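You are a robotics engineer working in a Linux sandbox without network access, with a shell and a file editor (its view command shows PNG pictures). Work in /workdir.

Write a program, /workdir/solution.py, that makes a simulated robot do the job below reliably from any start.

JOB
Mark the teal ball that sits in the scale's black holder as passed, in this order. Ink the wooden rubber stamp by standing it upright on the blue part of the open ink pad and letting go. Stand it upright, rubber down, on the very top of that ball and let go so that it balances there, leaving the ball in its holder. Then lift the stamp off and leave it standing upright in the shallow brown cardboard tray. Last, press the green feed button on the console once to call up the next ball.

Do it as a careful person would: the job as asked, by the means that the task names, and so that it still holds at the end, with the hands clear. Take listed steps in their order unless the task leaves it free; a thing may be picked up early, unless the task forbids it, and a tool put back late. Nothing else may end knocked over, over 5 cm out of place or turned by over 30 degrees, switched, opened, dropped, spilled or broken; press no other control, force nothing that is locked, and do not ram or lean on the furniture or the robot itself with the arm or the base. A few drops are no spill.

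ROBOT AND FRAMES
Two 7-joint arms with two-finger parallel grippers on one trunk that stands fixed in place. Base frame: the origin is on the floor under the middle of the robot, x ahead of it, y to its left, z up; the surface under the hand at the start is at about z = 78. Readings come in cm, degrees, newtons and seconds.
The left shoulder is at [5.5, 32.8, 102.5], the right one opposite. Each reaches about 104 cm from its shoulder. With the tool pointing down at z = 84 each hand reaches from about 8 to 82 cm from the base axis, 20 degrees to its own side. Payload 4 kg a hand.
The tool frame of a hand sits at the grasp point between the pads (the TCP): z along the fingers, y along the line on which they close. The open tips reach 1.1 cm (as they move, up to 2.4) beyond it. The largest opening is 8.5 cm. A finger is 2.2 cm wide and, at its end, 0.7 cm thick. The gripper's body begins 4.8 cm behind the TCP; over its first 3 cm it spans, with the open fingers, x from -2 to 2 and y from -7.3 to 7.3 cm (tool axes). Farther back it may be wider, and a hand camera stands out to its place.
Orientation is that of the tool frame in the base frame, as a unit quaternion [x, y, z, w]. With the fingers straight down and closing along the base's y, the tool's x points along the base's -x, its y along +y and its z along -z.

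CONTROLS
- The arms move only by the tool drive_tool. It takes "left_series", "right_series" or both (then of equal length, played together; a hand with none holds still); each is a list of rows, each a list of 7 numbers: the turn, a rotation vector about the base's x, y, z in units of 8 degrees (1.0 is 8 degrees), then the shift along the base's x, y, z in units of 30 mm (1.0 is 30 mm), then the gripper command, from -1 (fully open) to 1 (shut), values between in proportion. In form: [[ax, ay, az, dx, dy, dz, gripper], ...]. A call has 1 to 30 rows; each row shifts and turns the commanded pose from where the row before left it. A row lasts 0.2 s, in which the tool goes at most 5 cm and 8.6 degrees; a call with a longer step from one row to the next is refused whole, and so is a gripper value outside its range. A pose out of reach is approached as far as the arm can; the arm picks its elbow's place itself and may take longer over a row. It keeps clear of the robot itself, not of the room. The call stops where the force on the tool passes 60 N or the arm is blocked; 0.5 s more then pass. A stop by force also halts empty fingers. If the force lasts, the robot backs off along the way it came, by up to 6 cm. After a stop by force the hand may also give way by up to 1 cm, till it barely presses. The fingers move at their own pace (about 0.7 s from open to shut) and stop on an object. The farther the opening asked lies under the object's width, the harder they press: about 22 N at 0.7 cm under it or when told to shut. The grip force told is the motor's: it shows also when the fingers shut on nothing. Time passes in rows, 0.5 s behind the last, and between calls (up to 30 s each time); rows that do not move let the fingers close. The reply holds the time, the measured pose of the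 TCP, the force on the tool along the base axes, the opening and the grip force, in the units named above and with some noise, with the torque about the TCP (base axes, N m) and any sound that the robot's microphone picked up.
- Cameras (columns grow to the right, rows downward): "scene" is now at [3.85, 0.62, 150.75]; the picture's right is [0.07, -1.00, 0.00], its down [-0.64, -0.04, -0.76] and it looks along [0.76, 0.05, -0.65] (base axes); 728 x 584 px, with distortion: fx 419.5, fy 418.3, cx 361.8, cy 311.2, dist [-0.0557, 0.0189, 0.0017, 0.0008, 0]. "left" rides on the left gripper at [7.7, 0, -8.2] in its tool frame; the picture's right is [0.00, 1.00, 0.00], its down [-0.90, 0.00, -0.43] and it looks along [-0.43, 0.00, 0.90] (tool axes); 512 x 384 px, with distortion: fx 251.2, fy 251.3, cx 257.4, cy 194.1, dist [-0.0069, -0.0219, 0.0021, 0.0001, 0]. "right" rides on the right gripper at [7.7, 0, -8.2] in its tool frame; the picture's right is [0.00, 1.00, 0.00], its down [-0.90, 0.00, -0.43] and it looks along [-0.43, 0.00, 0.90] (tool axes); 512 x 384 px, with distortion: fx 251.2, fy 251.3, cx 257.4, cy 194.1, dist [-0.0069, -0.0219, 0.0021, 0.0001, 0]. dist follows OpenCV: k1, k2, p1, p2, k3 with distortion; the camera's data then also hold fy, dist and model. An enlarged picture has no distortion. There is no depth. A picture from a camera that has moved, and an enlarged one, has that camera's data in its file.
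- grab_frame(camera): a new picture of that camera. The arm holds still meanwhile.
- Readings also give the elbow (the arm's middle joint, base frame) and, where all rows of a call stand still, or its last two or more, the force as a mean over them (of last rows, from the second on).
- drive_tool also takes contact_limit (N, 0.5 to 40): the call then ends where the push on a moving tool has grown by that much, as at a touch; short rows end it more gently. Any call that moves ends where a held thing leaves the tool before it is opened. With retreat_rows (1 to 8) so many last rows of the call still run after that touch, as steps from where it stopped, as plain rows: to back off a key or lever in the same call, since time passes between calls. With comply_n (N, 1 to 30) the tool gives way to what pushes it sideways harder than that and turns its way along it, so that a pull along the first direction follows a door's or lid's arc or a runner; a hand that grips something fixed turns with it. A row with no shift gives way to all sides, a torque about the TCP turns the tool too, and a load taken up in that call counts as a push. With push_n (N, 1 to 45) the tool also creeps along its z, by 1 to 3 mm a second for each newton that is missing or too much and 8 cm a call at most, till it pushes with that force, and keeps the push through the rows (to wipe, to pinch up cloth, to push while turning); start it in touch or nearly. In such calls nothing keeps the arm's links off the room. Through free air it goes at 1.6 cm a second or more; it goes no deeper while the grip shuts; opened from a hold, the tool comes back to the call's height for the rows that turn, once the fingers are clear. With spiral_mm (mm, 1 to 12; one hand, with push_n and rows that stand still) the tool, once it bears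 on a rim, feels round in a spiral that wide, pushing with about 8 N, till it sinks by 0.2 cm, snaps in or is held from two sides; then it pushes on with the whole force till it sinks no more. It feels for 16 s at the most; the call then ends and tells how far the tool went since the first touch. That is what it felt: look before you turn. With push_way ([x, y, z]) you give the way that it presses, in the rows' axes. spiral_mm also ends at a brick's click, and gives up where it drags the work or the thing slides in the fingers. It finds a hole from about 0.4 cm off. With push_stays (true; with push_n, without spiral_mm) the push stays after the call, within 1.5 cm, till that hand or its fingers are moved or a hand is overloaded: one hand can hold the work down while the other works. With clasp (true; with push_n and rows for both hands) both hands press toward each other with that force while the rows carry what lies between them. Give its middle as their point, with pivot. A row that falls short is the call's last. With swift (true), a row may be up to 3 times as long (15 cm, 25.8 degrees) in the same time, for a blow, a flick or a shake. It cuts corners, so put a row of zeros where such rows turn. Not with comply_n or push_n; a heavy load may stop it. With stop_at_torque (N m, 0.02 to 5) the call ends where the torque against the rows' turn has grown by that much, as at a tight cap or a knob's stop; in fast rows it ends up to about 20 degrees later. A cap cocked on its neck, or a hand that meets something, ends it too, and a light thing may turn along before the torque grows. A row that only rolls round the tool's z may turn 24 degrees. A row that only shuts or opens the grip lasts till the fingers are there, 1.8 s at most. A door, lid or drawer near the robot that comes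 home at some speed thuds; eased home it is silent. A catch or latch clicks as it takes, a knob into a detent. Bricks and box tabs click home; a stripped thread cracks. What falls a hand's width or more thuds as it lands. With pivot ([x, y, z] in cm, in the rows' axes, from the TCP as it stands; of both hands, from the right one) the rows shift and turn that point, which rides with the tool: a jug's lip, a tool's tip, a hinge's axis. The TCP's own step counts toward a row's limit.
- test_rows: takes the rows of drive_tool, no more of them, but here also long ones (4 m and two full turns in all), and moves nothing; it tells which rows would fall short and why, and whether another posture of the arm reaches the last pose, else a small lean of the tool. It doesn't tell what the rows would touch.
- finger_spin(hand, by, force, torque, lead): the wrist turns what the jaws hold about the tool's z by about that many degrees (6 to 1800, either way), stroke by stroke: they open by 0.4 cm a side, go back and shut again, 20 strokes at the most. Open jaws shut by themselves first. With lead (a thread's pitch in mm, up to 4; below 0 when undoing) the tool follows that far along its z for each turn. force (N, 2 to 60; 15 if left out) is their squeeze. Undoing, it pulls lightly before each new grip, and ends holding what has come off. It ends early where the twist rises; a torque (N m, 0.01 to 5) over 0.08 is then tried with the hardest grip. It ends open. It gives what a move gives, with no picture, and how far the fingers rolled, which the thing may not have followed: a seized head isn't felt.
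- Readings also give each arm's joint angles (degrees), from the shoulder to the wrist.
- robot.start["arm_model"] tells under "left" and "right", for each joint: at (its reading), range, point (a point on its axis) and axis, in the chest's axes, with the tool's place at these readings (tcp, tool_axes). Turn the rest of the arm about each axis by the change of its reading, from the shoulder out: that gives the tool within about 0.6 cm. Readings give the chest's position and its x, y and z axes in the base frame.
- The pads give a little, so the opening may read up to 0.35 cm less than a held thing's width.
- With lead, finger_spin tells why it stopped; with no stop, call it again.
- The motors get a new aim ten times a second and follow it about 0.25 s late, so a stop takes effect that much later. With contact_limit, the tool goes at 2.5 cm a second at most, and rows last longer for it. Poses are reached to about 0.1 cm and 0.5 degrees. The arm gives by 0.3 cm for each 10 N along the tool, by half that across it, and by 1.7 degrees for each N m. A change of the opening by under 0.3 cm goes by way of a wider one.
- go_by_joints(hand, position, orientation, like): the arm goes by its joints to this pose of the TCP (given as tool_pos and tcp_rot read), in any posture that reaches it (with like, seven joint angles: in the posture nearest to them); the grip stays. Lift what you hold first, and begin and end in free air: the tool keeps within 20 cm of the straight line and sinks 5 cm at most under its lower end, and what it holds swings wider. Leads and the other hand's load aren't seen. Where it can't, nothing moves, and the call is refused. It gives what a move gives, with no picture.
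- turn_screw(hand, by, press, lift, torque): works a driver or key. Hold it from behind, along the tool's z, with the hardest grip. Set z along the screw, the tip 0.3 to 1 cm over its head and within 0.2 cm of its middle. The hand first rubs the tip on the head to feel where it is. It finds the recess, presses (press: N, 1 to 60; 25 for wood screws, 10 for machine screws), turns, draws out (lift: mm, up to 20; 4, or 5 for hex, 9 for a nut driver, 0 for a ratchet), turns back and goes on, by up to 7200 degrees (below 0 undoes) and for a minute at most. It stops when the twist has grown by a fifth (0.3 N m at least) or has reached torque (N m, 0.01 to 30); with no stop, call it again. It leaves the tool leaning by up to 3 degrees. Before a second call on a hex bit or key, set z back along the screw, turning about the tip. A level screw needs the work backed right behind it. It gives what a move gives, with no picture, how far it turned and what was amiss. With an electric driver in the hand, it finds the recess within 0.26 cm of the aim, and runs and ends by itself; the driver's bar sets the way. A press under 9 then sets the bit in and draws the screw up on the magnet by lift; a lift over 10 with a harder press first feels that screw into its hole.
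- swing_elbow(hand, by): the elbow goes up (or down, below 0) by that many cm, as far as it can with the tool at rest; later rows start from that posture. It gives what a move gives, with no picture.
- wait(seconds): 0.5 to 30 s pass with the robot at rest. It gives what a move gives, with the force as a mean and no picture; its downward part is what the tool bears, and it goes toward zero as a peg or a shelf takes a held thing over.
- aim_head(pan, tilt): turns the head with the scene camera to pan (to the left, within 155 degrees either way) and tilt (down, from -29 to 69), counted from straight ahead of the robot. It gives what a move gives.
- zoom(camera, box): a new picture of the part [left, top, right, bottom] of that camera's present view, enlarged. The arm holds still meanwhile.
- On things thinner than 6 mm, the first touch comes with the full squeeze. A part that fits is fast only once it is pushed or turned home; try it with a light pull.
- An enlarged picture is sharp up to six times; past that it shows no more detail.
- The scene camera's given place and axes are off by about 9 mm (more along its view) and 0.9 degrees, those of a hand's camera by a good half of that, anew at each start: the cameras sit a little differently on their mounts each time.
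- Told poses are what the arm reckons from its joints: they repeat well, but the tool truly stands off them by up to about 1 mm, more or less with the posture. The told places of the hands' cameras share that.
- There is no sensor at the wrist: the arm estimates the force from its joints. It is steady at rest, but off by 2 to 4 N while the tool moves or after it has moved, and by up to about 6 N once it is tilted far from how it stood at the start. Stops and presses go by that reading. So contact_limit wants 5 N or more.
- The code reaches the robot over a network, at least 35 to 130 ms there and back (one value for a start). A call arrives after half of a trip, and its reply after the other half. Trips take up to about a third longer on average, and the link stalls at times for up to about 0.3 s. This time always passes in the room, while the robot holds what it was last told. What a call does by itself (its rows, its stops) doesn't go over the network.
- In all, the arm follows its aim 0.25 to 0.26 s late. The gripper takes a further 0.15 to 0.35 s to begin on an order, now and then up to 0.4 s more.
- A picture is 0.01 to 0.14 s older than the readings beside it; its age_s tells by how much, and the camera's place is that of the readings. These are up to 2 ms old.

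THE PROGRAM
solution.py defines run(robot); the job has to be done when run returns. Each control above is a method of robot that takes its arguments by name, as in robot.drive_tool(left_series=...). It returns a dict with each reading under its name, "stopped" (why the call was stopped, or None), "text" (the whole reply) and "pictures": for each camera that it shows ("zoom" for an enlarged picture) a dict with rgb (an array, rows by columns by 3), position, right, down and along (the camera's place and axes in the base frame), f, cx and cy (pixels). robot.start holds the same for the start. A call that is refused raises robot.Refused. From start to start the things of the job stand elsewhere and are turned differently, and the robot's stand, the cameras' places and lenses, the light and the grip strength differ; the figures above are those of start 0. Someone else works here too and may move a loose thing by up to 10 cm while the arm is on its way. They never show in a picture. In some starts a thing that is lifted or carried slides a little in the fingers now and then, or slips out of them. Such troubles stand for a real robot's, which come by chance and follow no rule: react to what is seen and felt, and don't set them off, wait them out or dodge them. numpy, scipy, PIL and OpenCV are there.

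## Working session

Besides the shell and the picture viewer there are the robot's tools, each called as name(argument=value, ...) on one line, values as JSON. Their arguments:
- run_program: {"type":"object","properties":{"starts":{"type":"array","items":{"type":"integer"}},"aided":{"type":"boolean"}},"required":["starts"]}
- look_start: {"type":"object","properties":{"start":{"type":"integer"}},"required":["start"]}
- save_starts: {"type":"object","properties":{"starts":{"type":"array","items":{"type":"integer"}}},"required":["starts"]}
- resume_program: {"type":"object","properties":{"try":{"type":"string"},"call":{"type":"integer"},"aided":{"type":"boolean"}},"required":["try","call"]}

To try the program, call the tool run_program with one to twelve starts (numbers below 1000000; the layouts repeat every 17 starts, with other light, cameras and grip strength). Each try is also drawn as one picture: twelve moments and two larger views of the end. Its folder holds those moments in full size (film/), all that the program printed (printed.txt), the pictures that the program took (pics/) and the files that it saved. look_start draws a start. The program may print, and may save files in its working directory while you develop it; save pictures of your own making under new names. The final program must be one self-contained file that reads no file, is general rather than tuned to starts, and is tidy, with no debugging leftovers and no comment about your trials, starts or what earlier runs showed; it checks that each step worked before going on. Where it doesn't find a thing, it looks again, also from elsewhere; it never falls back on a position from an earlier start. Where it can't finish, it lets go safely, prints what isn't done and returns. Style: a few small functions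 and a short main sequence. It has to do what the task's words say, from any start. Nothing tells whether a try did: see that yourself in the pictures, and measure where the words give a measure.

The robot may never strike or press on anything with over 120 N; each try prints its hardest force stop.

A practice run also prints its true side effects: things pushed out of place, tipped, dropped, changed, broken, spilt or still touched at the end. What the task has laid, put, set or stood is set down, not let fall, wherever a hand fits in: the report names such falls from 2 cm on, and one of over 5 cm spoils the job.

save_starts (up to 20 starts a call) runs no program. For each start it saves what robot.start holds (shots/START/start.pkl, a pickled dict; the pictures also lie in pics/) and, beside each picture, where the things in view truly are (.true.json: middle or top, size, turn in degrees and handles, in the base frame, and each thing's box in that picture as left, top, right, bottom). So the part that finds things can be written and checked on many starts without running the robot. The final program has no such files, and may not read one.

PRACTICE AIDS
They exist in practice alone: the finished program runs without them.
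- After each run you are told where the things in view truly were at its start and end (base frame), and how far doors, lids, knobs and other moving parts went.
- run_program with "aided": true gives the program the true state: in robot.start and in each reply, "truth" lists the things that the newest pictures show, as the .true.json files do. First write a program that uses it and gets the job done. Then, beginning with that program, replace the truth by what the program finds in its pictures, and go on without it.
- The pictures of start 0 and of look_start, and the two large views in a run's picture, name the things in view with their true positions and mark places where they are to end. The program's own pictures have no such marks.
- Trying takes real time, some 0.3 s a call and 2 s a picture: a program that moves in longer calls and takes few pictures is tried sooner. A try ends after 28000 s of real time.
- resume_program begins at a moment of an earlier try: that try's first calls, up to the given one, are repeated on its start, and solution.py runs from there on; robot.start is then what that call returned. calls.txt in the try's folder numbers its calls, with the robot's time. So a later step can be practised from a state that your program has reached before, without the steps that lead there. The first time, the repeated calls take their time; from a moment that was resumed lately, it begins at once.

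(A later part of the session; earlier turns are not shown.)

View /workdir/runs/010_start0/film.png

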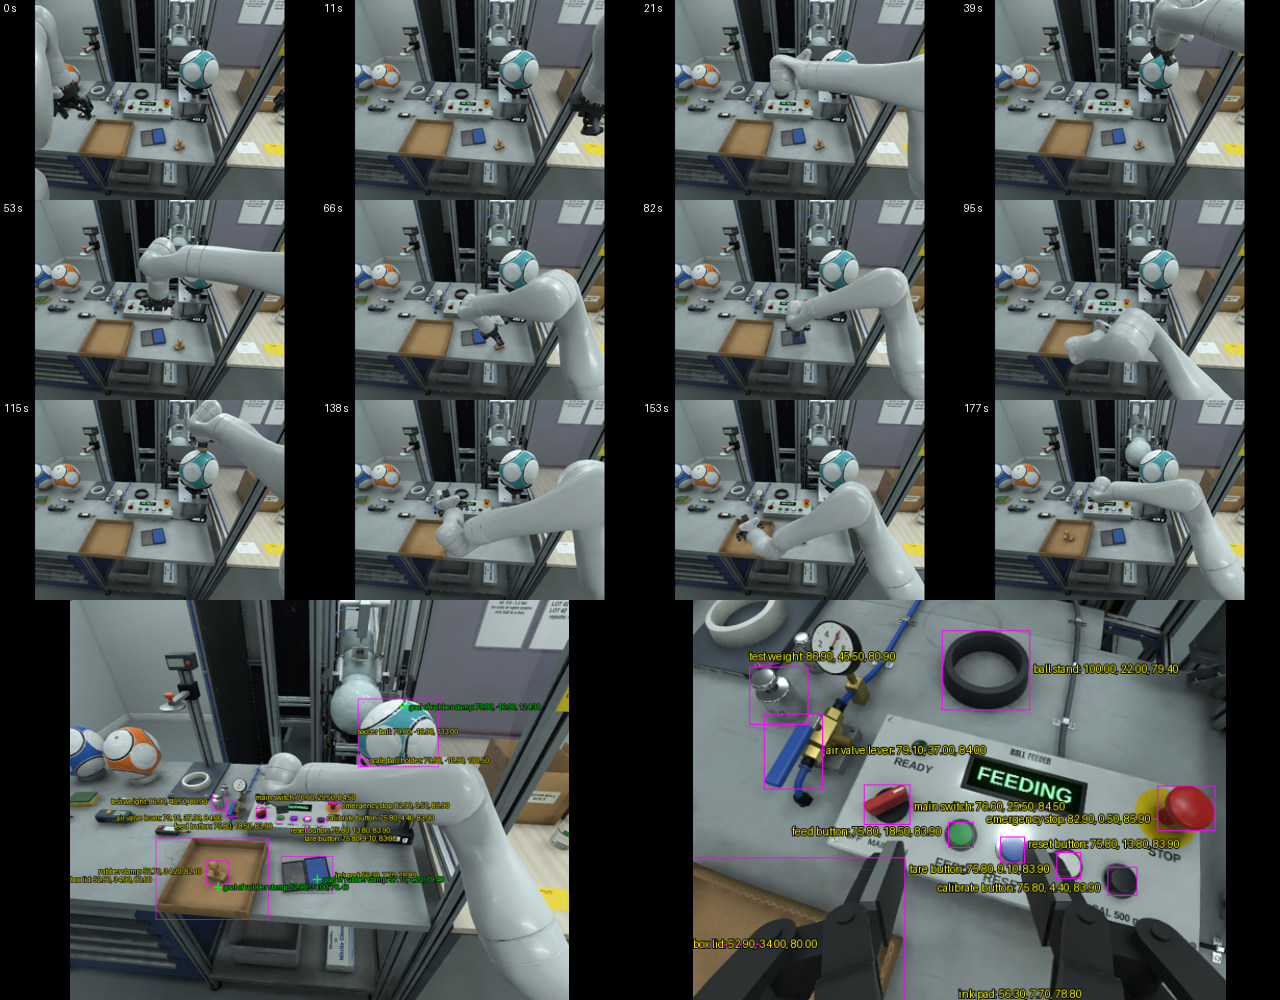

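run_program(starts=[1,3,6,15], aided=true)

```text
start 1: the program ran to its end; ended at 625 s after 319 calls; force stops 0; side effects: stamp tipped; stamp on the floor; picture: runs/011_start1/film.png
truly, at the start (base frame, cm): rubber stamp middle [38.4, -13.9, 81.7], turned -35.0 degrees; ink pad top [44.2, 4.9, 79.4], turned -175.0 degrees; soccer ball middle [69.8, -16.9, 113.0], turned -90.0 degrees; box lid top [47.8, 25.2, 78.4], turned 90.0 degrees; feed button middle [65.8, 18.5, 83.9], slid to -0.0 (shut 0.0, open 0.4); scale ball holder middle [69.9, -16.9, 100.5], slid to 0.06 (shut -0.1, open 0.4); box lid middle [47.8, 25.2, 80.0], turned 90.0 degrees; main switch middle [66.6, 25.5, 84.5], turned to 90.0 degrees (shut 0.0, open 90.0); air valve lever middle [69.1, 37.0, 84.0], turned to 90.0 degrees (shut 0.0, open 90.0); ink pad middle [44.5, 1.3, 78.8], turned -175.0 degrees; emergency stop middle [72.9, 0.5, 85.9], slid to 0.0 (shut 0.0, open 0.8); calibrate button middle [65.8, 4.4, 83.9], slid to -0.0 (shut 0.0, open 0.4); index card middle [43.0, -48.0, 78.1], turned -87.0 degrees
truly, at the end (base frame, cm): rubber stamp middle [17.8, -28.5, 1.5], turned -30.0 degrees; ink pad top [44.1, 4.9, 79.4], turned -175.0 degrees; soccer ball middle [69.8, -16.9, 113.0], turned -90.0 degrees; box lid top [47.8, 25.2, 78.4], turned 90.0 degrees; feed button middle [65.8, 18.5, 83.9], slid to -0.0 (shut 0.0, open 0.4); scale ball holder middle [69.9, -16.9, 100.5], slid to 0.06 (shut -0.1, open 0.4); ink pad middle [44.4, 1.3, 78.8], turned -175.0 degrees; calibrate button middle [65.8, 4.4, 83.9], slid to -0.0 (shut 0.0, open 0.4); emergency stop middle [72.9, 0.5, 85.9], slid to 0.0 (shut 0.0, open 0.8); tare button middle [65.8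, 9.1, 83.9], slid to -0.0 (shut 0.0, open 0.4); reset button middle [65.8, 13.8, 83.9], slid to -0.0 (shut 0.0, open 0.4)
truly, parts that move: feed button slides from 0 (shut) to 4 (open) mm: -0 at the start, -0 to -0 on the way, -0 at the end; scale ball holder slides from -1 (shut) to 4 (open) mm: 0.6 at the start, 0.6 to 0.7 on the way, 0.6 at the end; main switch turns from 0 (shut) to 90 (open) degrees: 90 at the start, 90 to 90 on the way, 90 at the end; air valve lever turns from 0 (shut) to 90 (open) degrees: 90 at the start, 90 to 90 on the way, 90 at the end; emergency stop slides from 0 (shut) to 8 (open) mm: 0 at the start, 0 to 0 on the way, 0 at the end; calibrate button slides from 0 (shut) to 4 (open) mm: -0 at the start, -0 to -0 on the way, -0 at the end; tare button slides from 0 (shut) to 4 (open) mm: -0 at the start, -0 to -0 on the way, -0 at the end; reset button slides from 0 (shut) to 4 (open) mm: -0 at the start, -0 to -0 on the way, -0 at the end
mark_ball: the stamp slipped out of the fingers
stow_stamp: the stamp slipped out of the fingers
stow_stamp: the stamp is not to be seen
stow_stamp: the stamp is not to be seen
stow_stamp: the stamp is not to be seen
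stow_stamp: the stamp is not to be seen
stow_stamp: the stamp is not to be seen
stow_stamp: the stamp is not to be seen
stow_stamp: the stamp is not to be seen
stow_stamp: the stamp is not to be seen
stow_stamp: the stamp is not to be seen
stow_stamp: the stamp is not to be seen
Not done: stow stamp
Not done: press feed
cpu 319

start 3: the program ran to its end; ended at 320 s after 288 calls; force stops 0; side effects: none; picture: runs/011_start3/film.png
truly, at the start (base frame, cm): rubber stamp middle [46.6, -24.5, 81.7], turned 81.0 degrees; ink pad top [48.9, -8.3, 79.4], turned -24.0 degrees; soccer ball middle [74.8, -26.9, 113.0], turned -90.0 degrees; box lid top [49.0, 33.7, 78.4], turned -102.0 degrees; feed button middle [70.8, 8.5, 83.9], slid to -0.0 (shut 0.0, open 0.4); scale ball holder middle [74.9, -26.9, 100.5], slid to 0.06 (shut -0.1, open 0.4); box lid middle [49.0, 33.7, 80.0], turned -102.0 degrees; ink pad middle [50.3, -5.0, 78.8], turned -24.0 degrees; calibrate button middle [70.8, -5.6, 83.9], slid to -0.0 (shut 0.0, open 0.4); emergency stop middle [77.9, -9.5, 85.9], slid to 0.0 (shut 0.0, open 0.8); tare button middle [70.8, -0.9, 83.9], slid to -0.0 (shut 0.0, open 0.4)
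truly, at the end (base frame, cm): rubber stamp middle [48.9, 33.7, 82.1], turned -132.0 degrees; ink pad top [48.9, -8.3, 79.4], turned -23.0 degrees; soccer ball middle [74.8, -26.9, 113.0], turned -90.0 degrees; box lid top [49.0, 33.7, 78.4], turned -102.0 degrees; feed button middle [70.8, 8.5, 83.9], slid to -0.0 (shut 0.0, open 0.4); reset button middle [70.8, 3.8, 83.9], slid to -0.0 (shut 0.0, open 0.4); main switch middle [71.6, 15.5, 84.5], turned to 90.0 degrees (shut 0.0, open 90.0); tare button middle [70.8, -0.9, 83.9], slid to -0.0 (shut 0.0, open 0.4); calibrate button middle [70.8, -5.6, 83.9], slid to -0.0 (shut 0.0, open 0.4); emergency stop middle [77.9, -9.5, 85.9], slid to 0.0 (shut 0.0, open 0.8); air valve lever middle [74.1, 27.0, 84.0], turned to 90.0 degrees (shut 0.0, open 90.0); ink pad middle [50.3, -5.0, 78.8], turned -23.0 degrees; ball stand middle [95.0, 12.0, 79.4], turned -90.0 degrees; test weight middle [86.0, 31.9, 80.9], turned -90.0 degrees; scale ball holder middle [74.9, -26.9, 100.5], slid to 0.06 (shut -0.1, open 0.4); box lid middle [49.0, 33.7, 80.0], turned -102.0 degrees
truly, parts that move: feed button slides from 0 (shut) to 4 (open) mm: -0 at the start, -0 to 4 on the way, -0 at the end; scale ball holder slides from -1 (shut) to 4 (open) mm: 0.6 at the start, 0.6 to 0.7 on the way, 0.6 at the end; calibrate button slides from 0 (shut) to 4 (open) mm: -0 at the start, -0 to -0 on the way, -0 at the end; emergency stop slides from 0 (shut) to 8 (open) mm: 0 at the start, 0 to 0 on the way, 0 at the end; tare button slides from 0 (shut) to 4 (open) mm: -0 at the start, -0 to -0 on the way, -0 at the end; reset button slides from 0 (shut) to 4 (open) mm: -0 at the start, -0 to -0 on the way, -0 at the end; main switch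 turns from 0 (shut) to 90 (open) degrees: 90 at the start, 90 to 90 on the way, 90 at the end; air valve lever turns from 0 (shut) to 90 (open) degrees: 90 at the start, 90 to 90 on the way, 90 at the end
press_feed: the feed button is not to be seen
press_feed: the feed button is not to be seen
press_feed: the feed button is not to be seen
press_feed: the feed button is not to be seen
press_feed: the feed button is not to be seen
press_feed: the feed button is not to be seen
press_feed: the feed button is not to be seen
cpu 15

start 6: the program ran to its end; ended at 108 s after 92 calls; force stops 0; side effects: stamp tipped; picture: runs/011_start6/film.png
truly, at the start (base frame, cm): rubber stamp middle [35.5, -6.1, 81.7], turned -175.0 degrees; ink pad top [45.5, -4.0, 79.4], turned -68.0 degrees; soccer ball middle [69.8, -21.9, 113.0], turned -90.0 degrees; box lid top [44.7, 36.3, 78.4], turned 110.0 degrees; feed button middle [65.8, 13.5, 83.9], slid to -0.0 (shut 0.0, open 0.4); scale ball holder middle [69.9, -21.9, 100.5], slid to 0.06 (shut -0.1, open 0.4); box lid middle [44.7, 36.3, 80.0], turned 110.0 degrees; ink pad middle [48.9, -2.6, 78.8], turned -68.0 degrees; calibrate button middle [65.8, -0.6, 83.9], slid to -0.0 (shut 0.0, open 0.4); emergency stop middle [72.9, -4.5, 85.9], slid to 0.0 (shut 0.0, open 0.8); main switch middle [66.6, 20.5, 84.5], turned to 90.0 degrees (shut 0.0, open 90.0); air valve lever middle [69.1, 32.0, 84.0], turned to 90.0 degrees (shut 0.0, open 90.0); tare button middle [65.8, 4.1, 83.9], slid to -0.0 (shut 0.0, open 0.4)
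truly, at the end (base frame, cm): rubber stamp middle [51.9, -0.9, 80.4], turned 115.0 degrees; ink pad top [45.5, -4.0, 79.4], turned -68.0 degrees; soccer ball middle [69.8, -21.9, 113.0], turned -90.0 degrees; box lid top [44.7, 36.3, 78.4], turned 110.0 degrees; ink pad middle [48.9, -2.6, 78.8], turned -68.0 degrees; calibrate button middle [65.8, -0.6, 83.9], slid to -0.0 (shut 0.0, open 0.4); tare button middle [65.8, 4.1, 83.9], slid to -0.0 (shut 0.0, open 0.4); reset button middle [65.8, 8.8, 83.9], slid to -0.0 (shut 0.0, open 0.4); emergency stop middle [72.9, -4.5, 85.9], slid to 0.0 (shut 0.0, open 0.8); main switch middle [66.6, 20.5, 84.5], turned to 90.0 degrees (shut 0.0, open 90.0); box lid middle [44.7, 36.3, 80.0], turned 110.0 degrees; air valve lever middle [69.1, 32.0, 84.0], turned to 90.0 degrees (shut 0.0, open 90.0)
truly, parts that move: feed button slides from 0 (shut) to 4 (open) mm: -0 at the start, -0 to -0 on the way, -0 at the end; scale ball holder slides from -1 (shut) to 4 (open) mm: 0.6 at the start, 0.6 to 0.6 on the way, 0.6 at the end; calibrate button slides from 0 (shut) to 4 (open) mm: -0 at the start, -0 to -0 on the way, -0 at the end; emergency stop slides from 0 (shut) to 8 (open) mm: 0 at the start, 0 to 0 on the way, 0 at the end; main switch turns from 0 (shut) to 90 (open) degrees: 90 at the start, 90 to 90 on the way, 90 at the end; air valve lever turns from 0 (shut) to 90 (open) degrees: 90 at the start, 90 to 90 on the way, 90 at the end; tare button slides from 0 (shut) to 4 (open) mm: -0 at the start, -0 to -0 on the way, -0 at the end; reset button slides from 0 (shut) to 4 (open) mm: -0 at the start, -0 to -0 on the way, -0 at the end
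ink_stamp: the stamp slipped out of the fingers
ink_stamp: the stamp lies where the hand cannot take it
ink_stamp: the stamp lies where the hand cannot take it
ink_stamp: the stamp lies where the hand cannot take it
ink_stamp: the stamp lies where the hand cannot take it
ink_stamp: the stamp lies where the hand cannot take it
ink_stamp: the stamp lies where the hand cannot take it
ink_stamp: the stamp lies where the hand cannot take it
ink_stamp: the stamp lies where the hand cannot take it
ink_stamp: the stamp lies where the hand cannot take it
ink_stamp: the stamp lies where the hand cannot take it
ink_stamp: the stamp lies where the hand cannot take it
Not done: ink stamp
Not done: mark ball
Not done: stow stamp
Not done: press feed
cpu 20

start 15: the program ran to its end; ended at 396 s after 249 calls; force stops 0; side effects: stamp tipped; picture: runs/011_start15/film.png
truly, at the start (base frame, cm): rubber stamp middle [48.6, -27.8, 81.7], turned 92.0 degrees; ink pad top [56.6, -13.2, 79.4], turned -13.0 degrees; soccer ball middle [74.8, -21.9, 113.0], turned -90.0 degrees; box lid top [48.1, 28.5, 78.4], turned 89.0 degrees; feed button middle [70.8, 13.5, 83.9], slid to -0.0 (shut 0.0, open 0.4); scale ball holder middle [74.9, -21.9, 100.5], slid to 0.06 (shut -0.1, open 0.4); box lid middle [48.1, 28.5, 80.0], turned 89.0 degrees; ink pad middle [57.4, -9.7, 78.8], turned -13.0 degrees; calibrate button middle [70.8, -0.6, 83.9], slid to -0.0 (shut 0.0, open 0.4); emergency stop middle [77.9, -4.5, 85.9], slid to 0.0 (shut 0.0, open 0.8)
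truly, at the end (base frame, cm): rubber stamp middle [48.3, 1.7, 79.5], turned -140.0 degrees; ink pad top [56.6, -13.2, 79.4], turned -13.0 degrees; soccer ball middle [74.8, -21.9, 113.0], turned -90.0 degrees; box lid top [48.1, 28.5, 78.4], turned 89.0 degrees; ink pad middle [57.4, -9.7, 78.8], turned -13.0 degrees; calibrate button middle [70.8, -0.6, 83.9], slid to -0.0 (shut 0.0, open 0.4); box lid middle [48.1, 28.5, 80.0], turned 89.0 degrees; main switch middle [71.6, 20.5, 84.5], turned to 90.0 degrees (shut 0.0, open 90.0); emergency stop middle [77.9, -4.5, 85.9], slid to 0.0 (shut 0.0, open 0.8); air valve lever middle [74.1, 32.0, 84.0], turned to 90.0 degrees (shut 0.0, open 90.0)
truly, parts that move: feed button slides from 0 (shut) to 4 (open) mm: -0 at the start, -0 to -0 on the way, -0 at the end; scale ball holder slides from -1 (shut) to 4 (open) mm: 0.6 at the start, 0.6 to 0.6 on the way, 0.6 at the end; calibrate button slides from 0 (shut) to 4 (open) mm: -0 at the start, -0 to -0 on the way, -0 at the end; emergency stop slides from 0 (shut) to 8 (open) mm: 0 at the start, 0 to 0 on the way, 0 at the end; tare button slides from 0 (shut) to 4 (open) mm: -0 at the start, -0 to -0 on the way, -0 at the end; reset button slides from 0 (shut) to 4 (open) mm: -0 at the start, -0 to -0 on the way, -0 at the end; main switch turns from 0 (shut) to 90 (open) degrees: 90 at the start, 90 to 90 on the way, 90 at the end; air valve lever turns from 0 (shut) to 90 (open) degrees: 90 at the start, 90 to 90 on the way, 90 at the end
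mark_ball: the stamp slipped out of the fingers
ink_stamp: the arm cannot get there
ink_stamp: the arm cannot get there
ink_stamp: the arm cannot get there
ink_stamp: the arm cannot get there
ink_stamp: the arm cannot get there
ink_stamp: the arm cannot get there
ink_stamp: the arm cannot get there
ink_stamp: the arm cannot get there
ink_stamp: the arm cannot get there
ink_stamp: the arm cannot get there
ink_stamp: the arm cannot get there
Not done: ink stamp
Not done: mark ball
Not done: stow stamp
Not done: press feed
cpu 20
```

```bash
cd /workdir; cat > dev/lg.sh <<'EOF'
# usage: lg.sh run from to
awk -v a=$2 -v b=$3 '{n=($1==">>")?$2:$1; if (n+0==n) cur=n+0; if (cur>=a && cur<=b) print}' runs/$1/log.txt | sed -e 's/  */ /g; s/\[ /[/g; s/stopped in row.*/STOP/' | cut -c1-${4:-150}
EOF
sh dev/lg.sh 011_start1 50 130
```

```text
 50 held stamp OK 0.95 at [44.21 4.77 81.4 ] d [-0.03 -0.09 -0.04] tilt 0.8 err [0.1 -0.27 0. ] yaw 172/-8.0 tilt 1 cpu 0.1
 >> 50 set_down
51 drive 81.2 [44.19 5.06 85.82] [44 41 -2 82 2 56 50] gap 6.7@13 F [-1.2, -1.3, 0.6] w 2.92 10 
52 drive 83.9 [44.26 5.12 85.07] [44 42 -2 83 2 55 50] gap 6.0@13 F [-0.8, -0.5, 2.5] w 2.92 5 STOP
53 drive 85.5 [44.25 5.12 85.06] [44 42 -2 83 2 55 50] gap 5.9@13 F [-0.4, -0.2, 1.9] w 5.37 
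54 drive 87.0 [44.18 5.1 95.15] [43 35 -3 75 2 70 50] gap 8.0@5 F [0.1, 1.1, 0.1] w 5.37 
55 wait 89.1 [44.15 5.09 95.11] [43 35 -3 75 2 70 50] gap 8.1@5 F [0.1, 1.3, 0.6] w 5.37 
 56 track stamp OK 0.96 at [44.29 5.04 79.32] d [0.04 0.04 -0.03] tilt 0.2 err [0.1 -0.25 -0.08] yaw 171/-9.0 tilt 0 cpu 0.1
 57 track ink pad OK 0.75 at [44.26 4.77 79.37] d [0.04 -0.16 -0.04] tilt 0.5 err [0.06 -0.13] yaw -175/-175.0 cpu 0.1
 >> 57 mark_ball
 >> 57 pick_up
 57 grip heading -9 pitch 27 x_z 0.89 in stamp [-0. 0. 5.7] 5.4 cpu 0.3
58 go_by 92.4 [38.67 27.15 94.8 ] [48 38 -10 83 -22 31 45] gap 10.3@5 F [0.5, -2.0, -0.3] w 5.37 like 0 
59 go_by 95.1 [39.44 34.72 97.19] [54 40 -15 91 -46 -8 38] gap 9.7@2 F [0.3, -2.7, -1.8] w 5.37 like 2 
60 go_by 97.8 [42.28 25.86 94.14] [58 42 -21 100 -72 -45 35] gap 8.7@2 F [-0.4, -0.2, -0.8] w 5.37 like 2 
61 go_by 100.5 [39.18 5.83 93.58] [63 44 -28 108 -96 -85 31] gap 5.5@1 F [-1.8, 1.8, 0.1] w 5.37 like 1 
 62 track stamp OK 0.97 at [44.36 5.18 79.27] d [0.06 0.13 -0.04] tilt 0.2 err [0.16 -0.11 -0.13] yaw 172/-9.0 tilt 0 cpu 0.1
63 drive 103.7 [42.22 5.54 88.36] [61 50 -25 108 -91 -81 26] gap 6.7@14 F [-1.9, 1.4, 0.1] w 5.37 15 
 64 track stamp OK 0.97 at [44.31 5.23 79.31] d [-0.05 0.06 0.04] tilt 0.3 err [0.13 -0.07 -0.09] yaw 172/-9.0 tilt 0 cpu 0.1
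65 drive 106.0 [44.35 5.29 84.99] [59 55 -24 107 -86 -80 23] gap 3.7@14 F [-1.6, 0.2, 1.1] w 5.37 15 
66 drive 107.5 [44.37 5.25 84.99] [59 55 -24 107 -86 -80 23] gap 3.8@14 F [-2.0, 0.1, 1.4] w 2.92 
67 drive 108.7 [44.35 5.25 90.04] [58 48 -25 108 -90 -80 29] gap 8.3@14 F [-0.9, -0.3, 0.7] w 0.0 
mark_ball: the stamp slipped out of the fingers
 >> 67 free_hand
68 drive 110.2 [44.37 5.26 90.06] [58 48 -25 108 -90 -80 29] gap 8.3@14 F [-1.1, -0.4, 0.9] w 2.01 
69 drive 111.6 [44.37 5.25 90.05] [58 48 -25 108 -90 -80 29] gap 8.3@14 F [-1.1, -0.1, 0.9] w 5.41 
 >> 69 ink_stamp
 >> 69 pick_up
 69 grip heading -69 pitch 75 x_z 0.26 in stamp [0. -0. 5.7] 5.4 cpu 0.3
70 go_by 114.1 [46.23 1.32 94.07] [52 44 -27 93 -110 -84 35] gap 11.8@3 F [-1.7, 0.7, -1.6] w 5.41 like 0 
71 go_by 115.8 [45.03 1.71 94.75] [45 44 -29 78 -129 -86 39] gap 10.3@5 F [-1.3, -1.3, 0.6] w 5.41 like 1 
72 go_by 117.5 [43.9 6.46 94.9 ] [39 46 -32 63 -147 -88 43] gap 7.9@5 F [-2.5, -2.7, -1.1] w 5.41 like 2 
 73 track stamp OK 0.94 at [44.31 5.3 79.38] d [0.01 0.07 0.07] tilt 1.0 err [0.01 0.04 -0.02] yaw 179/-1.0 tilt 0 cpu 0.1
74 drive 120.6 [44.14 5.61 89.04] [37 49 -32 70 -145 -80 40] gap 7.8@5 F [-1.8, 1.9, 0.7] w 5.41 15 
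 75 track stamp OK 0.92 at [44.31 5.41 79.41] d [-0. 0.1 0.03] tilt 2.0 err [0. 0.08 0.01] yaw 177/-1.0 tilt 0 cpu 0.1
76 drive 122.8 [44.26 5.22 85.1 ] [37 51 -30 73 -144 -74 39] gap 6.0@13 F [-1.2, 1.6, 1.4] w 5.41 15 
77 drive 124.4 [44.24 5.23 85.11] [37 51 -30 73 -144 -74 39] gap 6.0@13 F [-1.3, 1.4, 1.6] w 2.92 
78 drive 125.5 [44.28 5.26 90.18] [37 48 -32 69 -145 -80 41] gap 7.5@5 F [-3.6, 0.0, -0.1] w 2.92 
 79 held stamp OK 0.95 at [44.31 5.58 84.44] d [-0.04 0.14 -0.04] tilt 3.5 err [-0.04 0.16 0.03] yaw 179/-1.0 tilt 0 cpu 0.1
80 go_by 127.0 [43.73 6.31 95. ] [40 48 -33 61 -144 -91 48] gap 9.1@5 F [-0.6, 0.0, 0.1] w 2.92 like 2 
 81 track ink pad OK 0.94 at [44.14 4.94 79.35] d [-0.12 0.17 -0.02] tilt 0.4 err [0.04 0.04] yaw -175/-175.0 cpu 0.1
 >> 81 hold_over
82 drive 128.5 [44.17 5.04 87.03] [39 51 -31 71 -142 -79 45] gap 7.1@14 F [-0.8, 1.0, 1.3] w 2.92 
 83 held stamp OK 0.88 at [44.16 5.03 81.21] d [0.03 0.04 -0.07] tilt 0.6 err [-0.08 0.15 -0.09] yaw -174/6.0 tilt 4 cpu 0.1
 >> 83 set_down
84 drive 129.8 [44.22 5.04 85.84] [39 52 -31 70 -142 -79 45] gap 6.3@14 F [-2.0, 0.7, 1.4] w 2.92 10 
85 drive 132.6 [44.2 4.97 85.24] [38 52 -31 71 -142 -78 44] gap 5.9@14 F [-3.4, 1.2, 2.4] w 2.92 5 STOP
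86 drive 133.9 [44.2 4.97 85.24] [38 52 -31 71 -142 -78 44] gap 5.9@14 F [-3.0, 1.1, 1.2] w 5.41 
87 drive 135.5 [43.7 6.51 95.13] [40 48 -33 60 -144 -92 49] gap 9.0@5 F [-1.7, 0.2, 0.2] w 5.41 
88 wait 137.5 [43.73 6.51 95.09] [40 48 -33 60 -144 -92 49] gap 9.0@5 F [-1.9, -0.3, 0.9] w 5.41 
 89 track stamp OK 0.96 at [44.12 4.59 79.32] d [-0.01 -0.34 -0.1 ] tilt 0.2 err [0.01 -0.02 -0.08] yaw -176/4.0 tilt 0 cpu 0.1
 90 track ink pad OK 0.83 at [44.16 4.9 79.31] d [0.02 -0.04 -0.04] tilt 0.4 err [0.06 0. ] yaw -175/-175.0 cpu 0.1
 >> 90 mark_ball
 >> 90 pick_up
 90 grip heading -10 pitch 27 x_z 0.89 in stamp [0. 0. 5.7] 5.4 cpu 0.3
91 go_by 140.0 [41.65 2.96 92.74] [52 46 -31 84 -121 -89 39] gap 9.9@3 F [-2.3, 1.7, 0.5] w 5.41 like 0 
92 go_by 141.9 [38.94 5.59 93.52] [64 45 -28 107 -98 -86 30] gap 5.8@1 F [-0.6, 1.6, 1.3] w 5.41 like 2 
 93 track stamp OK 0.95 at [44.21 4.54 79.36] d [0.09 -0.05 0.04] tilt 0.4 err [0.09 -0.05 -0.04] yaw -176/4.0 tilt 0 cpu 0.1
94 drive 144.9 [42.16 4.84 88.46] [61 51 -26 108 -92 -82 24] gap 7.0@14 F [-0.6, 1.7, 2.6] w 5.41 15 
 95 track stamp OK 0.97 at [44.18 4.54 79.37] d [-0.03 0. 0.01] tilt 0.3 err [0.09 -0.07 -0.03] yaw -175/4.0 tilt 0 cpu 0.1
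96 drive 147.2 [44.19 4.54 85.11] [60 55 -23 108 -87 -80 21] gap 4.1@14 F [-1.2, 0.0, 2.2] w 5.41 15 
97 drive 148.6 [44.18 4.53 85.11] [60 55 -23 108 -88 -80 22] gap 4.1@14 F [-0.7, -0.2, 1.7] w 2.92 
98 drive 149.8 [44.12 4.53 90.15] [58 49 -26 108 -90 -81 28] gap 8.6@14 F [-0.7, 1.1, -2.2] w 2.92 
 99 held stamp OK 0.98 at [44.08 4.53 84.43] d [-0.04 -0.02 0.02] tilt 0.6 err [0.02 -0.09 0.03] yaw -175/4.0 tilt 0 cpu 0.1
100 go_by 152.3 [50.28 -6.7 105.66] [61 33 -6 104 -104 -82 53] gap 4.4@2 F [-2.6, 0.5, 0.6] w 2.92 like 0 
101 go_by 154.3 [50.7 -11.44 119.41] [69 17 11 95 -113 -81 79] gap 5.2@2 F [-2.5, 1.9, -0.1] w 2.92 like 2 
102 go_by 156.3 [50.57 -11.79 133.87] [80 3 24 82 -120 -76 104] gap 7.3@2 F [-0.6, 0.0, -1.0] w 2.92 like 6 
 103 ball True [69.85 -16.91 113.08] [0.05 -0.01 0.08] corr [0.21 -0.15 0.99] [-0.27 -0.03 0.14] res [0.07 0.06 0.03 0.05 0.09 0.03]
 >> 103 hold_over
104 drive 158.8 [69.83 -16.95 131.75] [53 18 32 69 -143 -49 126] gap 2.5@9 F [-2.3, 0.4, 1.6] w 2.92 
 105 held stamp OK 0.96 at [69.87 -16.93 126.04] d [0.02 0.04 0.01] tilt 0.4 err [0.07 -0.15 0.04] yaw -180/0.0 tilt 0 cpu 0.1
 >> 105 set_down
106 drive 160.3 [69.76 -16.82 130.48] [54 18 33 71 -141 -47 123] gap 2.4@9 F [-1.1, 0.5, 3.6] w 2.92 10 
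107 drive 163.5 [69.76 -16.81 129.67] [56 18 35 73 -141 -46 122] gap 2.4@9 F [-1.7, 1.5, 4.7] w 2.92 5 STOP
108 drive 164.8 [69.77 -16.8 129.68] [56 18 35 72 -142 -46 123] gap 2.3@9 F [-1.6, 1.5, 2.8] w 5.41 
109 drive 166.2 [64.63 -15.4 138.07] [59 14 31 62 -140 -61 128] gap 8.5@2 F [-2.3, -0.3, 0.3] w 5.41 
110 wait 168.2 [64.66 -15.45 138.06] [59 14 31 62 -140 -61 128] gap 8.5@2 F [-2.7, -0.3, 0.9] w 5.41 
 111 track stamp OK 0.94 at [69.92 -16.84 123.8 ] d [0.09 -0.04 -0.16] tilt 0.8 err [0.12 -0.09 -0.2 ] yaw 180/-1.0 tilt 1 cpu 0.1
 >> 111 stow_stamp
 >> 111 pick_up
 111 grip heading -15 pitch 27 x_z 0.89 in stamp [0. 0. 5.7] 5.4 cpu 0.1
112 go_by 170.8 [64.88 -15.41 137.99] [37 15 -1 59 -129 -67 124] gap 8.8@5 F [-0.9, 1.0, -0.2] w 5.41 like 1 
 113 track stamp OK 0.94 at [69.92 -16.83 123.75] d [0. 0.01 -0.05] tilt 0.8 err [0.13 -0.08 -0.25] yaw 180/-1.0 tilt 1 cpu 0.1
114 drive 173.8 [67.92 -16.14 132.84] [34 16 0 67 -127 -59 119] gap 4.0@9 F [-2.9, -0.6, 2.0] w 5.41 15 
 115 track stamp OK 0.91 at [69.85 -16.78 123.88] d [-0.07 0.05 0.13] tilt 0.5 err [0.06 -0.05 -0.12] yaw -180/-1.0 tilt 1 cpu 0.1
116 drive 176.1 [69.82 -16.79 129.65] [32 17 0 71 -125 -54 114] gap 2.3@9 F [-2.3, 0.2, 0.9] w 5.41 15 
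117 drive 177.6 [69.8 -16.79 129.66] [32 17 0 71 -125 -54 114] gap 2.3@9 F [-2.2, 0.2, 0.9] w 2.92 
118 drive 180.4 [50.54 -11.51 133.67] [49 4 -10 81 -118 -78 103] gap 7.8@2 F [1.3, 0.6, 1.1] w 2.92 
 119 held stamp OK 0.91 at [50.52 -11.55 128.07] d [-0.07 -0.05 0.18] tilt 0.2 err [0.01 -0.03 0.07] yaw 180/-1.0 tilt 0 cpu 0.1
120 go_by 182.5 [48.26 -2.95 119.57] [52 12 -20 107 -97 -73 80] gap 6.1@2 F [0.6, -1.2, 2.6] w 0.0 like 0 thud, thud
stow_stamp: the stamp slipped out of the fingers
 >> 120 free_hand
121 drive 183.8 [48.26 -2.94 119.57] [52 12 -20 107 -97 -73 80] gap 6.1@2 F [0.4, -1.5, 2.3] w 2.01 thud
122 drive 185.2 [48.26 -2.95 119.57] [52 12 -20 107 -97 -73 80] gap 6.1@2 F [0.4, -1.3, 2.3] w 5.41 
 >> 122 stow_stamp
 >> 122 pick_up
 123 detect stamp LOST 0.17 at [62.97 22.04 79.44] d tilt 88.9 err [44.39 54.16 78.01] yaw -168/-30.0 tilt 89 cpu 0.3
 124 detect stamp LOST 0.50 at [66.92 32.75 80.13] d tilt 90.9 err [46.25 63.58 78.57] yaw -129/-30.0 tilt 89 cpu 3.0
125 go_by 190.7 [44.86 -3.82 111.98] [47 16 -24 97 -121 -76 78] gap 7.3@2 F [-1.0, -2.6, 1.5] w 5.41 like 0 
126 go_by 192.6 [37.92 -0.67 106.78] [41 20 -30 86 -145 -81 78] gap 8.8@5 F [-0.3, 0.2, 1.3] w 5.41 like 0 
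 127 detect stamp LOST 0.42 at [60.41 14.02 81.15] d tilt 102.1 err [39. 42.18 78.87] yaw 22/-30.0 tilt 89 cpu 2.0
 128 detect stamp LOST 0.49 at [66.86 32.74 80.19] d tilt 90.8 err [46.19 63.57 78.63] yaw -129/-30.0 tilt 89 cpu 2.9
129 go_by 199.8 [38.11 13.28 106.97] [50 29 -28 71 -143 -77 101] gap 8.1@2 F [-0.6, -1.9, -0.7] w 5.41 like 1 
130 go_by 201.8 [36.07 26.33 106.78] [56 40 -33 56 -139 -75 123] gap 8.0@3 F [0.3, -1.6, -0.1] w 5.41 like 3 
```

View /workdir/runs/011_start1/film.png

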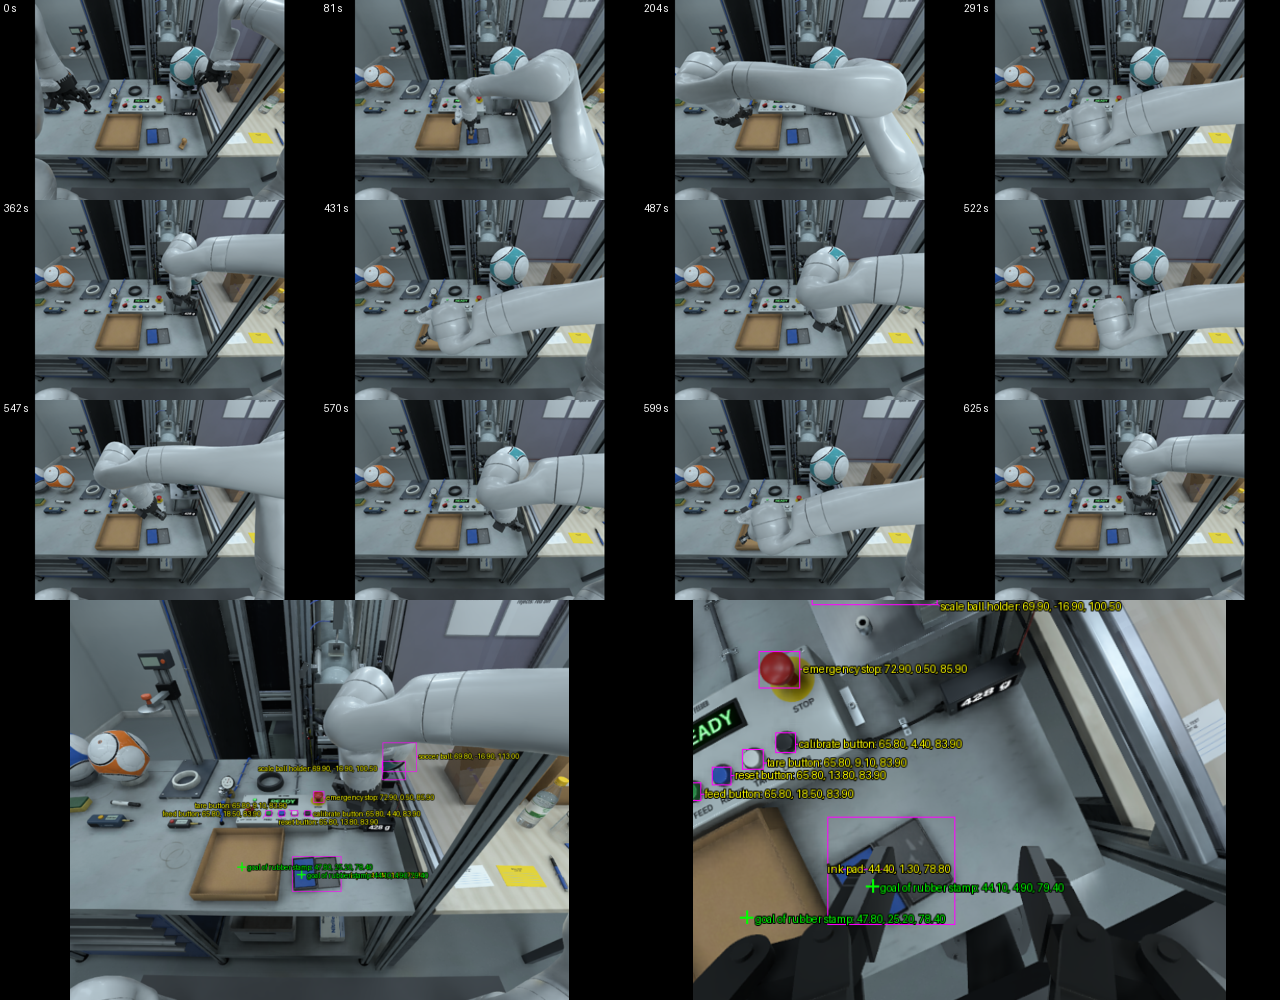

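```bash
cd /workdir; echo S6; sh dev/lg.sh 011_start6 28 56; echo S15; sh dev/lg.sh 011_start15 50 100
```

```text
S6
28 go_by 45.6 [37.25 -7.33 106.86] [32 8 -28 100 -150 -69 94] gap 9.0@2 F [-0.6, 0.1, -1.6] w 5.43 like 1 
 29 detect ink pad OK 0.95 at [45.85 -3.77 79.4 ] d tilt 0.0 err [0.35 0.23] yaw -69/-68.0 cpu 0.5
 30 detect ink pad OK 0.96 at [45.76 -3.92 79.37] d tilt 0.1 err [0.26 0.08] yaw -68/-68.0 cpu 0.7
 >> 30 pick_up
 31 detect stamp OK 0.84 at [35.68 -6. 78.66] d tilt 1.5 err [0.23 0.02 0.65] yaw 5/-175.0 tilt 0 cpu 1.6
 32 detect stamp OK 0.94 at [35.58 -6. 78.1 ] d tilt 1.2 err [0.13 0.04 0.1 ] yaw -175/-175.0 tilt 0 cpu 0.4
 32 grip heading -23 pitch 76 x_z 0.24 in stamp [0. 0. 5.7] 5.4 cpu 2.4
33 go_by 51.3 [34.5 -5.63 93.71] [31 20 -31 109 -150 -55 78] gap 8.9@5 F [-0.5, -1.0, -0.4] w 5.43 like 0 
 34 track stamp OK 0.93 at [35.55 -6.09 78.08] d [-0.03 -0.08 -0.02] tilt 0.8 err [0.06 -0.04 0.08] yaw -175/-175.0 tilt 0 cpu 0.1
35 drive 54.5 [35.09 -5.99 87.76] [32 26 -28 115 -144 -46 71] gap 8.0@5 F [-0.3, -1.4, 0.0] w 5.41 15 
 36 track stamp OK 0.92 at [35.46 -6.11 78.03] d [-0.09 -0.03 -0.05] tilt 0.8 err [-0.01 -0.05 0.03] yaw -175/-175.0 tilt 0 cpu 0.1
37 drive 57.0 [35.5 -6.2 83.66] [35 31 -24 117 -138 -40 65] gap 5.9@0 F [0.5, -1.4, -0.8] w 5.41 15 
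38 drive 58.6 [35.49 -6.16 83.74] [35 30 -24 117 -138 -40 65] gap 6.0@0 F [0.9, -1.4, -1.1] w 2.91 
39 drive 59.8 [35.5 -6.18 88.79] [31 25 -29 113 -144 -48 72] gap 7.5@5 F [0.1, 0.2, -2.0] w 2.91 
 40 held stamp OK 0.95 at [35.56 -6.1 83.11] d [0.08 0.03 0.02] tilt 1.3 err [0.05 -0.08 0.01] yaw -175/-175.0 tilt 1 cpu 0.1
41 go_by 62.8 [45.74 -2.62 94.92] [28 41 -31 72 -152 -84 34] gap 6.7@5 F [0.0, -2.5, -0.1] w 2.91 like 1 
 42 track ink pad OK 0.96 at [45.68 -3.96 79.38] d [-0.08 -0.04 0.01] tilt 0.1 err [0.18 0.04] yaw -69/-68.0 cpu 0.1
 >> 42 hold_over
43 drive 64.4 [45.74 -3.86 87.1 ] [26 45 -30 81 -149 -73 30] gap 7.0@5 F [-0.2, 0.8, -2.1] w 0.0 
ink_stamp: the stamp slipped out of the fingers
 >> 43 free_hand
44 drive 65.8 [45.72 -3.86 87.1 ] [26 45 -30 81 -149 -73 30] gap 7.0@5 F [0.3, 0.5, -2.3] w 2.0 
45 drive 67.3 [45.78 -2.67 95.01] [27 41 -32 72 -151 -85 33] gap 6.5@5 F [-1.4, 1.2, -1.7] w 2.0 
46 drive 68.9 [45.8 -2.68 95. ] [27 41 -32 72 -151 -85 33] gap 6.5@5 F [-1.8, -0.2, -1.0] w 5.41 
 >> 46 ink_stamp
 >> 46 pick_up
 46 grip heading -57 pitch 60 x_z 0.50 in stamp [0. 0. 5.7] 5.4 cpu 0.4
47 go_by 70.9 [44.26 -1.79 94.73] [39 41 -31 80 -135 -86 44] gap 11.7@5 F [-0.6, -0.3, -1.3] w 5.41 like 1 
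 48 track stamp LOST 0.00 at [44.67 -6.31 79.12] d [-1.02 -2.35 -0.26] tilt 7.3 err [-6.77 -5.34 2.39] yaw 112/115.0 tilt 100 cpu 0.1
 49 detect stamp OK 0.76 at [50.09 -1.83 76.3 ] d tilt 85.6 err [1.54 0.62 -3.82] yaw 115/115.0 tilt 100 cpu 0.5
 50 detect stamp OK 0.76 at [50.14 -1.86 76.04] d tilt 84.8 err [1.58 0.59 -4.03] yaw 115/115.0 tilt 100 cpu 0.6
ink_stamp: the stamp lies where the hand cannot take it
 >> 50 free_hand
51 drive 73.5 [44.26 -1.8 94.75] [39 41 -31 80 -135 -86 44] gap 11.7@5 F [-1.2, -0.7, -1.4] w 5.41 
52 drive 74.5 [44.26 -1.8 94.75] [39 41 -31 80 -135 -86 44] gap 11.7@5 F [-1.4, -1.5, -0.6] w 5.41 
 >> 52 ink_stamp
 >> 52 pick_up
 53 detect stamp OK 0.77 at [50.1 -1.91 76.38] d tilt 85.8 err [1.52 0.59 -3.75] yaw 116/115.0 tilt 100 cpu 0.5
 54 detect stamp OK 0.75 at [50.15 -1.87 76.01] d tilt 84.8 err [1.59 0.59 -4.06] yaw 115/115.0 tilt 100 cpu 0.6
ink_stamp: the stamp lies where the hand cannot take it
 >> 54 free_hand
55 drive 76.9 [44.26 -1.8 94.75] [39 41 -31 80 -135 -86 44] gap 11.7@5 F [-0.7, -2.4, -0.7] w 5.41 
56 drive 77.9 [44.26 -1.8 94.75] [39 41 -31 80 -135 -86 44] gap 11.7@5 F [-0.5, -2.1, -1.5] w 5.41 
 >> 56 ink_stamp
 >> 56 pick_up
S15
50 drive 71.7 [52.95 -11.37 94.33] [48 30 -2 108 -115 -52 55] gap 8.8@2 F [-2.2, -0.4, -3.0] w 5.41 
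51 wait 73.8 [52.98 -11.39 94.28] [48 30 -2 108 -115 -52 55] gap 8.8@2 F [-2.4, 0.3, -2.3] w 5.41 
 52 track stamp OK 0.95 at [56.62 -13.15 79.22] d [0.04 -0.01 -0.08] tilt 0.2 err [0.12 0.04 -0.18] yaw 153/153.0 tilt 0 cpu 0.1
 53 track ink pad OK 0.84 at [56.64 -13.33 79.38] d [0.09 -0.18 0.01] tilt 0.0 err [0.14 -0.13] yaw -14/-13.0 cpu 0.1
 >> 53 mark_ball
 >> 53 pick_up
 53 grip heading -57 pitch 27 x_z 0.89 in stamp [-0. -0. 5.7] 5.4 cpu 0.2
54 go_by 76.5 [53.77 -8.76 93.49] [69 55 26 78 -140 -77 55] gap 9.5@1 F [-2.9, 0.9, -4.1] w 5.41 like 4 
 55 track stamp OK 0.93 at [56.65 -13.44 78.97] d [0.03 -0.29 -0.25] tilt 0.6 err [0.19 -0.22 -0.43] yaw 151/153.0 tilt 0 cpu 0.1
56 drive 79.7 [55.6 -11.69 88.04] [66 59 26 82 -139 -69 50] gap 8.1@13 F [-2.1, 0.7, -2.3] w 5.41 15 
 57 track stamp OK 0.96 at [56.67 -13.22 79.18] d [0.02 0.22 0.22] tilt 0.6 err [0.17 -0.06 -0.22] yaw 153/153.0 tilt 0 cpu 0.1
58 drive 82.0 [56.74 -13.35 84.92] [64 62 26 83 -138 -65 48] gap 4.9@13 F [-1.9, 0.3, -3.7] w 5.41 15 
59 drive 83.5 [56.73 -13.29 84.94] [64 62 26 83 -138 -66 48] gap 5.0@13 F [-1.8, 0.0, -3.5] w 2.92 
60 drive 84.7 [56.69 -13.34 90. ] [65 56 26 83 -138 -68 52] gap 7.4@7 F [-0.8, 1.5, -3.0] w 2.92 
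 61 held stamp OK 0.91 at [56.64 -13.23 84.15] d [0.01 0.04 -0.1 ] tilt 1.2 err [0.1 -0.08 -0.35] yaw 153/153.0 tilt 1 cpu 0.1
62 go_by 86.4 [56.59 -12.84 104.76] [59 39 16 80 -131 -80 68] gap 7.0@8 F [-1.6, 0.5, -3.2] w 0.0 like 3 thud
mark_ball: the stamp slipped out of the fingers
 >> 62 free_hand
63 drive 87.8 [56.6 -12.82 104.73] [59 39 16 80 -131 -80 68] gap 7.0@8 F [-2.2, 0.6, -2.7] w 2.0 
64 drive 89.3 [56.6 -12.82 104.73] [59 39 16 80 -131 -80 68] gap 7.0@8 F [-2.4, 1.2, -2.5] w 5.41 
 >> 64 ink_stamp
 >> 64 pick_up
 65 detect stamp OK 0.59 at [54.79 -24.19 79.7 ] d tilt 92.7 err [0.16 0.01 0.03] yaw 53/-128.0 tilt 89 cpu 0.4
 66 detect stamp OK 0.68 at [58.07 -26.43 77.17] d tilt 11.4 err [1.09 0.36 1.3 ] yaw 133/-128.0 tilt 89 cpu 0.4
 66 grip heading -53 pitch 29 x_z 0.86 in stamp [0. 0. 5.7] 5.4 cpu 1.0
67 go_by 92.2 [56.01 -21.71 91.34] [44 45 0 101 -112 -71 48] gap 8.4@8 F [-3.9, 1.8, -1.0] w 5.41 like 0 
 68 track stamp OK 0.56 at [57.98 -26.11 77.26] d [-0.1 0.31 0.09] tilt 9.4 err [0.97 0.39 1.41] yaw 129/-128.0 tilt 89 cpu 0.1
69 drive 95.3 [57.61 -24.31 86.27] [42 51 2 103 -108 -66 42] gap 6.5@13 F [-2.3, 0.3, -1.0] w 5.41 15 
 70 track stamp LOST 0.44 at [57.54 -26.01 76.42] d [-0.44 0.11 -0.84] tilt 16.8 err [0.97 0.13 0.46] yaw 132/-128.0 tilt 89 cpu 0.1
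71 drive 96.7 [55.89 -21.88 91.53] [44 45 -1 102 -112 -71 48] gap 8.5@8 F [-3.3, -0.1, -3.5] w 5.41 
 72 detect stamp OK 0.87 at [55.16 -24.98 77.44] d tilt 83.0 err [0.48 -0.81 -1.61] yaw 53/-128.0 tilt 89 cpu 0.6
 73 detect stamp OK 0.88 at [55.19 -25.01 77.12] d tilt 81.6 err [0.48 -0.85 -1.84] yaw 52/-128.0 tilt 89 cpu 0.6
 73 grip heading -38 pitch 37 x_z 0.80 in stamp [0.01 1.16 5.14] 5.4 cpu 1.3
74 go_by 99.8 [57.31 -24.52 94.24] [41 39 0 108 -105 -66 42] gap 6.7@8 F [-3.7, -0.1, -2.8] w 5.41 like 0 
75 go_by 100.9 [57.35 -25.65 92.97] [39 37 0 114 -98 -60 34] gap 7.4@8 F [-1.3, 0.3, -1.8] w 5.41 like 0 
76 go_by 102.2 [55.57 -25.24 87.9 ] [37 38 -1 120 -92 -52 27] gap 8.1@6 F [-3.5, -0.1, -1.3] w 5.41 like 1 
 77 track stamp OK 0.98 at [55.05 -24.28 78.61] d [-0.15 0.73 1.49] tilt 87.6 err [0.34 -0.18 -0.73] yaw 52/-128.0 tilt 89 cpu 0.1
78 drive 104.9 [57.49 -26.39 83.6 ] [35 45 1 118 -85 -50 21] gap 5.4@0 F [-1.2, 0.3, -0.7] w 5.41 15 
 79 track stamp OK 0.93 at [54.95 -24.18 79.27] d [-0.09 0.1 0.66] tilt 91.7 err [0.24 -0.09 -0.34] yaw 51/-128.0 tilt 89 cpu 0.1
80 drive 107.1 [59.11 -27.41 80.26] [33 50 2 117 -80 -48 16] gap 1.9@0 F [-3.2, -1.0, -0.8] w 5.41 15 
81 drive 108.7 [59.11 -27.39 80.29] [33 50 2 117 -80 -48 16] gap 2.0@0 F [-3.3, -0.9, -0.8] w 2.97 
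82 drive 109.9 [59.09 -27.37 85.28] [33 43 2 117 -86 -48 25] gap 5.8@7 F [-1.3, 0.4, -2.9] w 2.97 
 83 held stamp OK 0.96 at [54.86 -24.14 84.09] d [-0.07 0.02 -0.18] tilt 89.1 err [0.11 0.02 -0.25] yaw 53/-126.0 tilt 89 cpu 0.1
ink_stamp: the arm cannot get there
 >> 83 free_hand
84 go_by 112.3 [55.74 -17.42 87.82] [46 46 -2 106 -106 -64 32] gap 7.9@13 F [-2.6, -1.4, -1.3] w 2.97 like 1 
85 go_by 113.8 [50.65 -7.18 88.79] [58 51 -3 89 -122 -77 40] gap 9.7@13 F [-3.0, -1.3, -0.7] w 2.97 like 1 
86 go_by 115.5 [46.36 3.89 89.59] [65 56 -3 68 -133 -89 47] gap 10.2@14 F [-1.2, -1.6, -1.8] w 2.97 like 2 
 >> 86 set_down
87 drive 120.9 [49.33 0.49 81.45] [61 62 -2 73 -130 -78 41] gap 3.1@0 F [-1.3, -0.1, -2.6] w 2.97 10 
88 drive 124.6 [49.27 0.53 80.34] [61 63 -1 73 -131 -77 41] gap 2.1@0 F [-1.4, -1.7, -0.6] w 2.97 5 STOP
89 drive 126.0 [49.27 0.53 80.34] [61 63 -1 73 -131 -77 41] gap 2.1@0 F [-2.0, -2.4, -1.5] w 5.45 
90 drive 127.3 [46.48 3.82 89.32] [64 56 -4 68 -133 -88 47] gap 10.1@14 F [-3.2, -0.9, -2.1] w 5.45 
91 wait 129.4 [46.48 3.85 89.28] [64 56 -4 68 -133 -88 47] gap 10.0@14 F [-3.5, -0.8, -2.0] w 5.45 
 >> 91 ink_stamp
 >> 91 pick_up
 91 grip heading -50 pitch 78 x_z 0.20 in stamp [0.02 1.18 2.95] 3.6 cpu 0.0
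92 go_by 131.2 [47.46 4.36 94.25] [52 45 -16 71 -136 -82 51] gap 12.7@2 F [-3.4, 0.2, -1.9] w 5.45 like 2 
93 go_by 132.4 [47.69 4.09 95.02] [42 41 -23 73 -141 -76 56] gap 14.3@2 F [-1.9, 0.1, 0.8] w 5.45 like 0 
94 go_by 133.6 [47.09 3.17 90.4 ] [32 44 -29 76 -147 -71 62] gap 10.6@5 F [-1.2, 0.7, 0.5] w 5.45 like 0 
 95 track stamp OK 0.94 at [45.73 4.76 78.89] d [-0.13 0.12 -0.37] tilt 90.1 err [0.02 0.04 -0.61] yaw 40/-139.0 tilt 89 cpu 0.1
96 drive 136.9 [47.35 2.8 84.01] [32 48 -28 80 -144 -63 59] gap 6.2@0 F [0.3, -0.6, 1.5] w 5.45 15 
 97 track stamp OK 0.93 at [45.69 4.74 79. ] d [-0.04 -0.01 0.11] tilt 89.6 err [-0.01 0.02 -0.47] yaw 40/-139.0 tilt 89 cpu 0.1
98 drive 139.1 [47.66 2.55 80.46] [32 51 -27 82 -142 -60 57] gap 2.7@0 F [-1.1, -0.7, 5.7] w 3.68 15 
99 drive 141.3 [47.63 2.55 80.6 ] [32 51 -27 82 -142 -60 57] gap 2.9@0 F [-0.8, -1.4, 7.9] w 1.52 
100 drive 142.5 [47.62 2.46 85.27] [32 47 -28 80 -144 -65 60] gap 7.5@0 F [-0.4, 0.1, -2.1] w 1.52 
```

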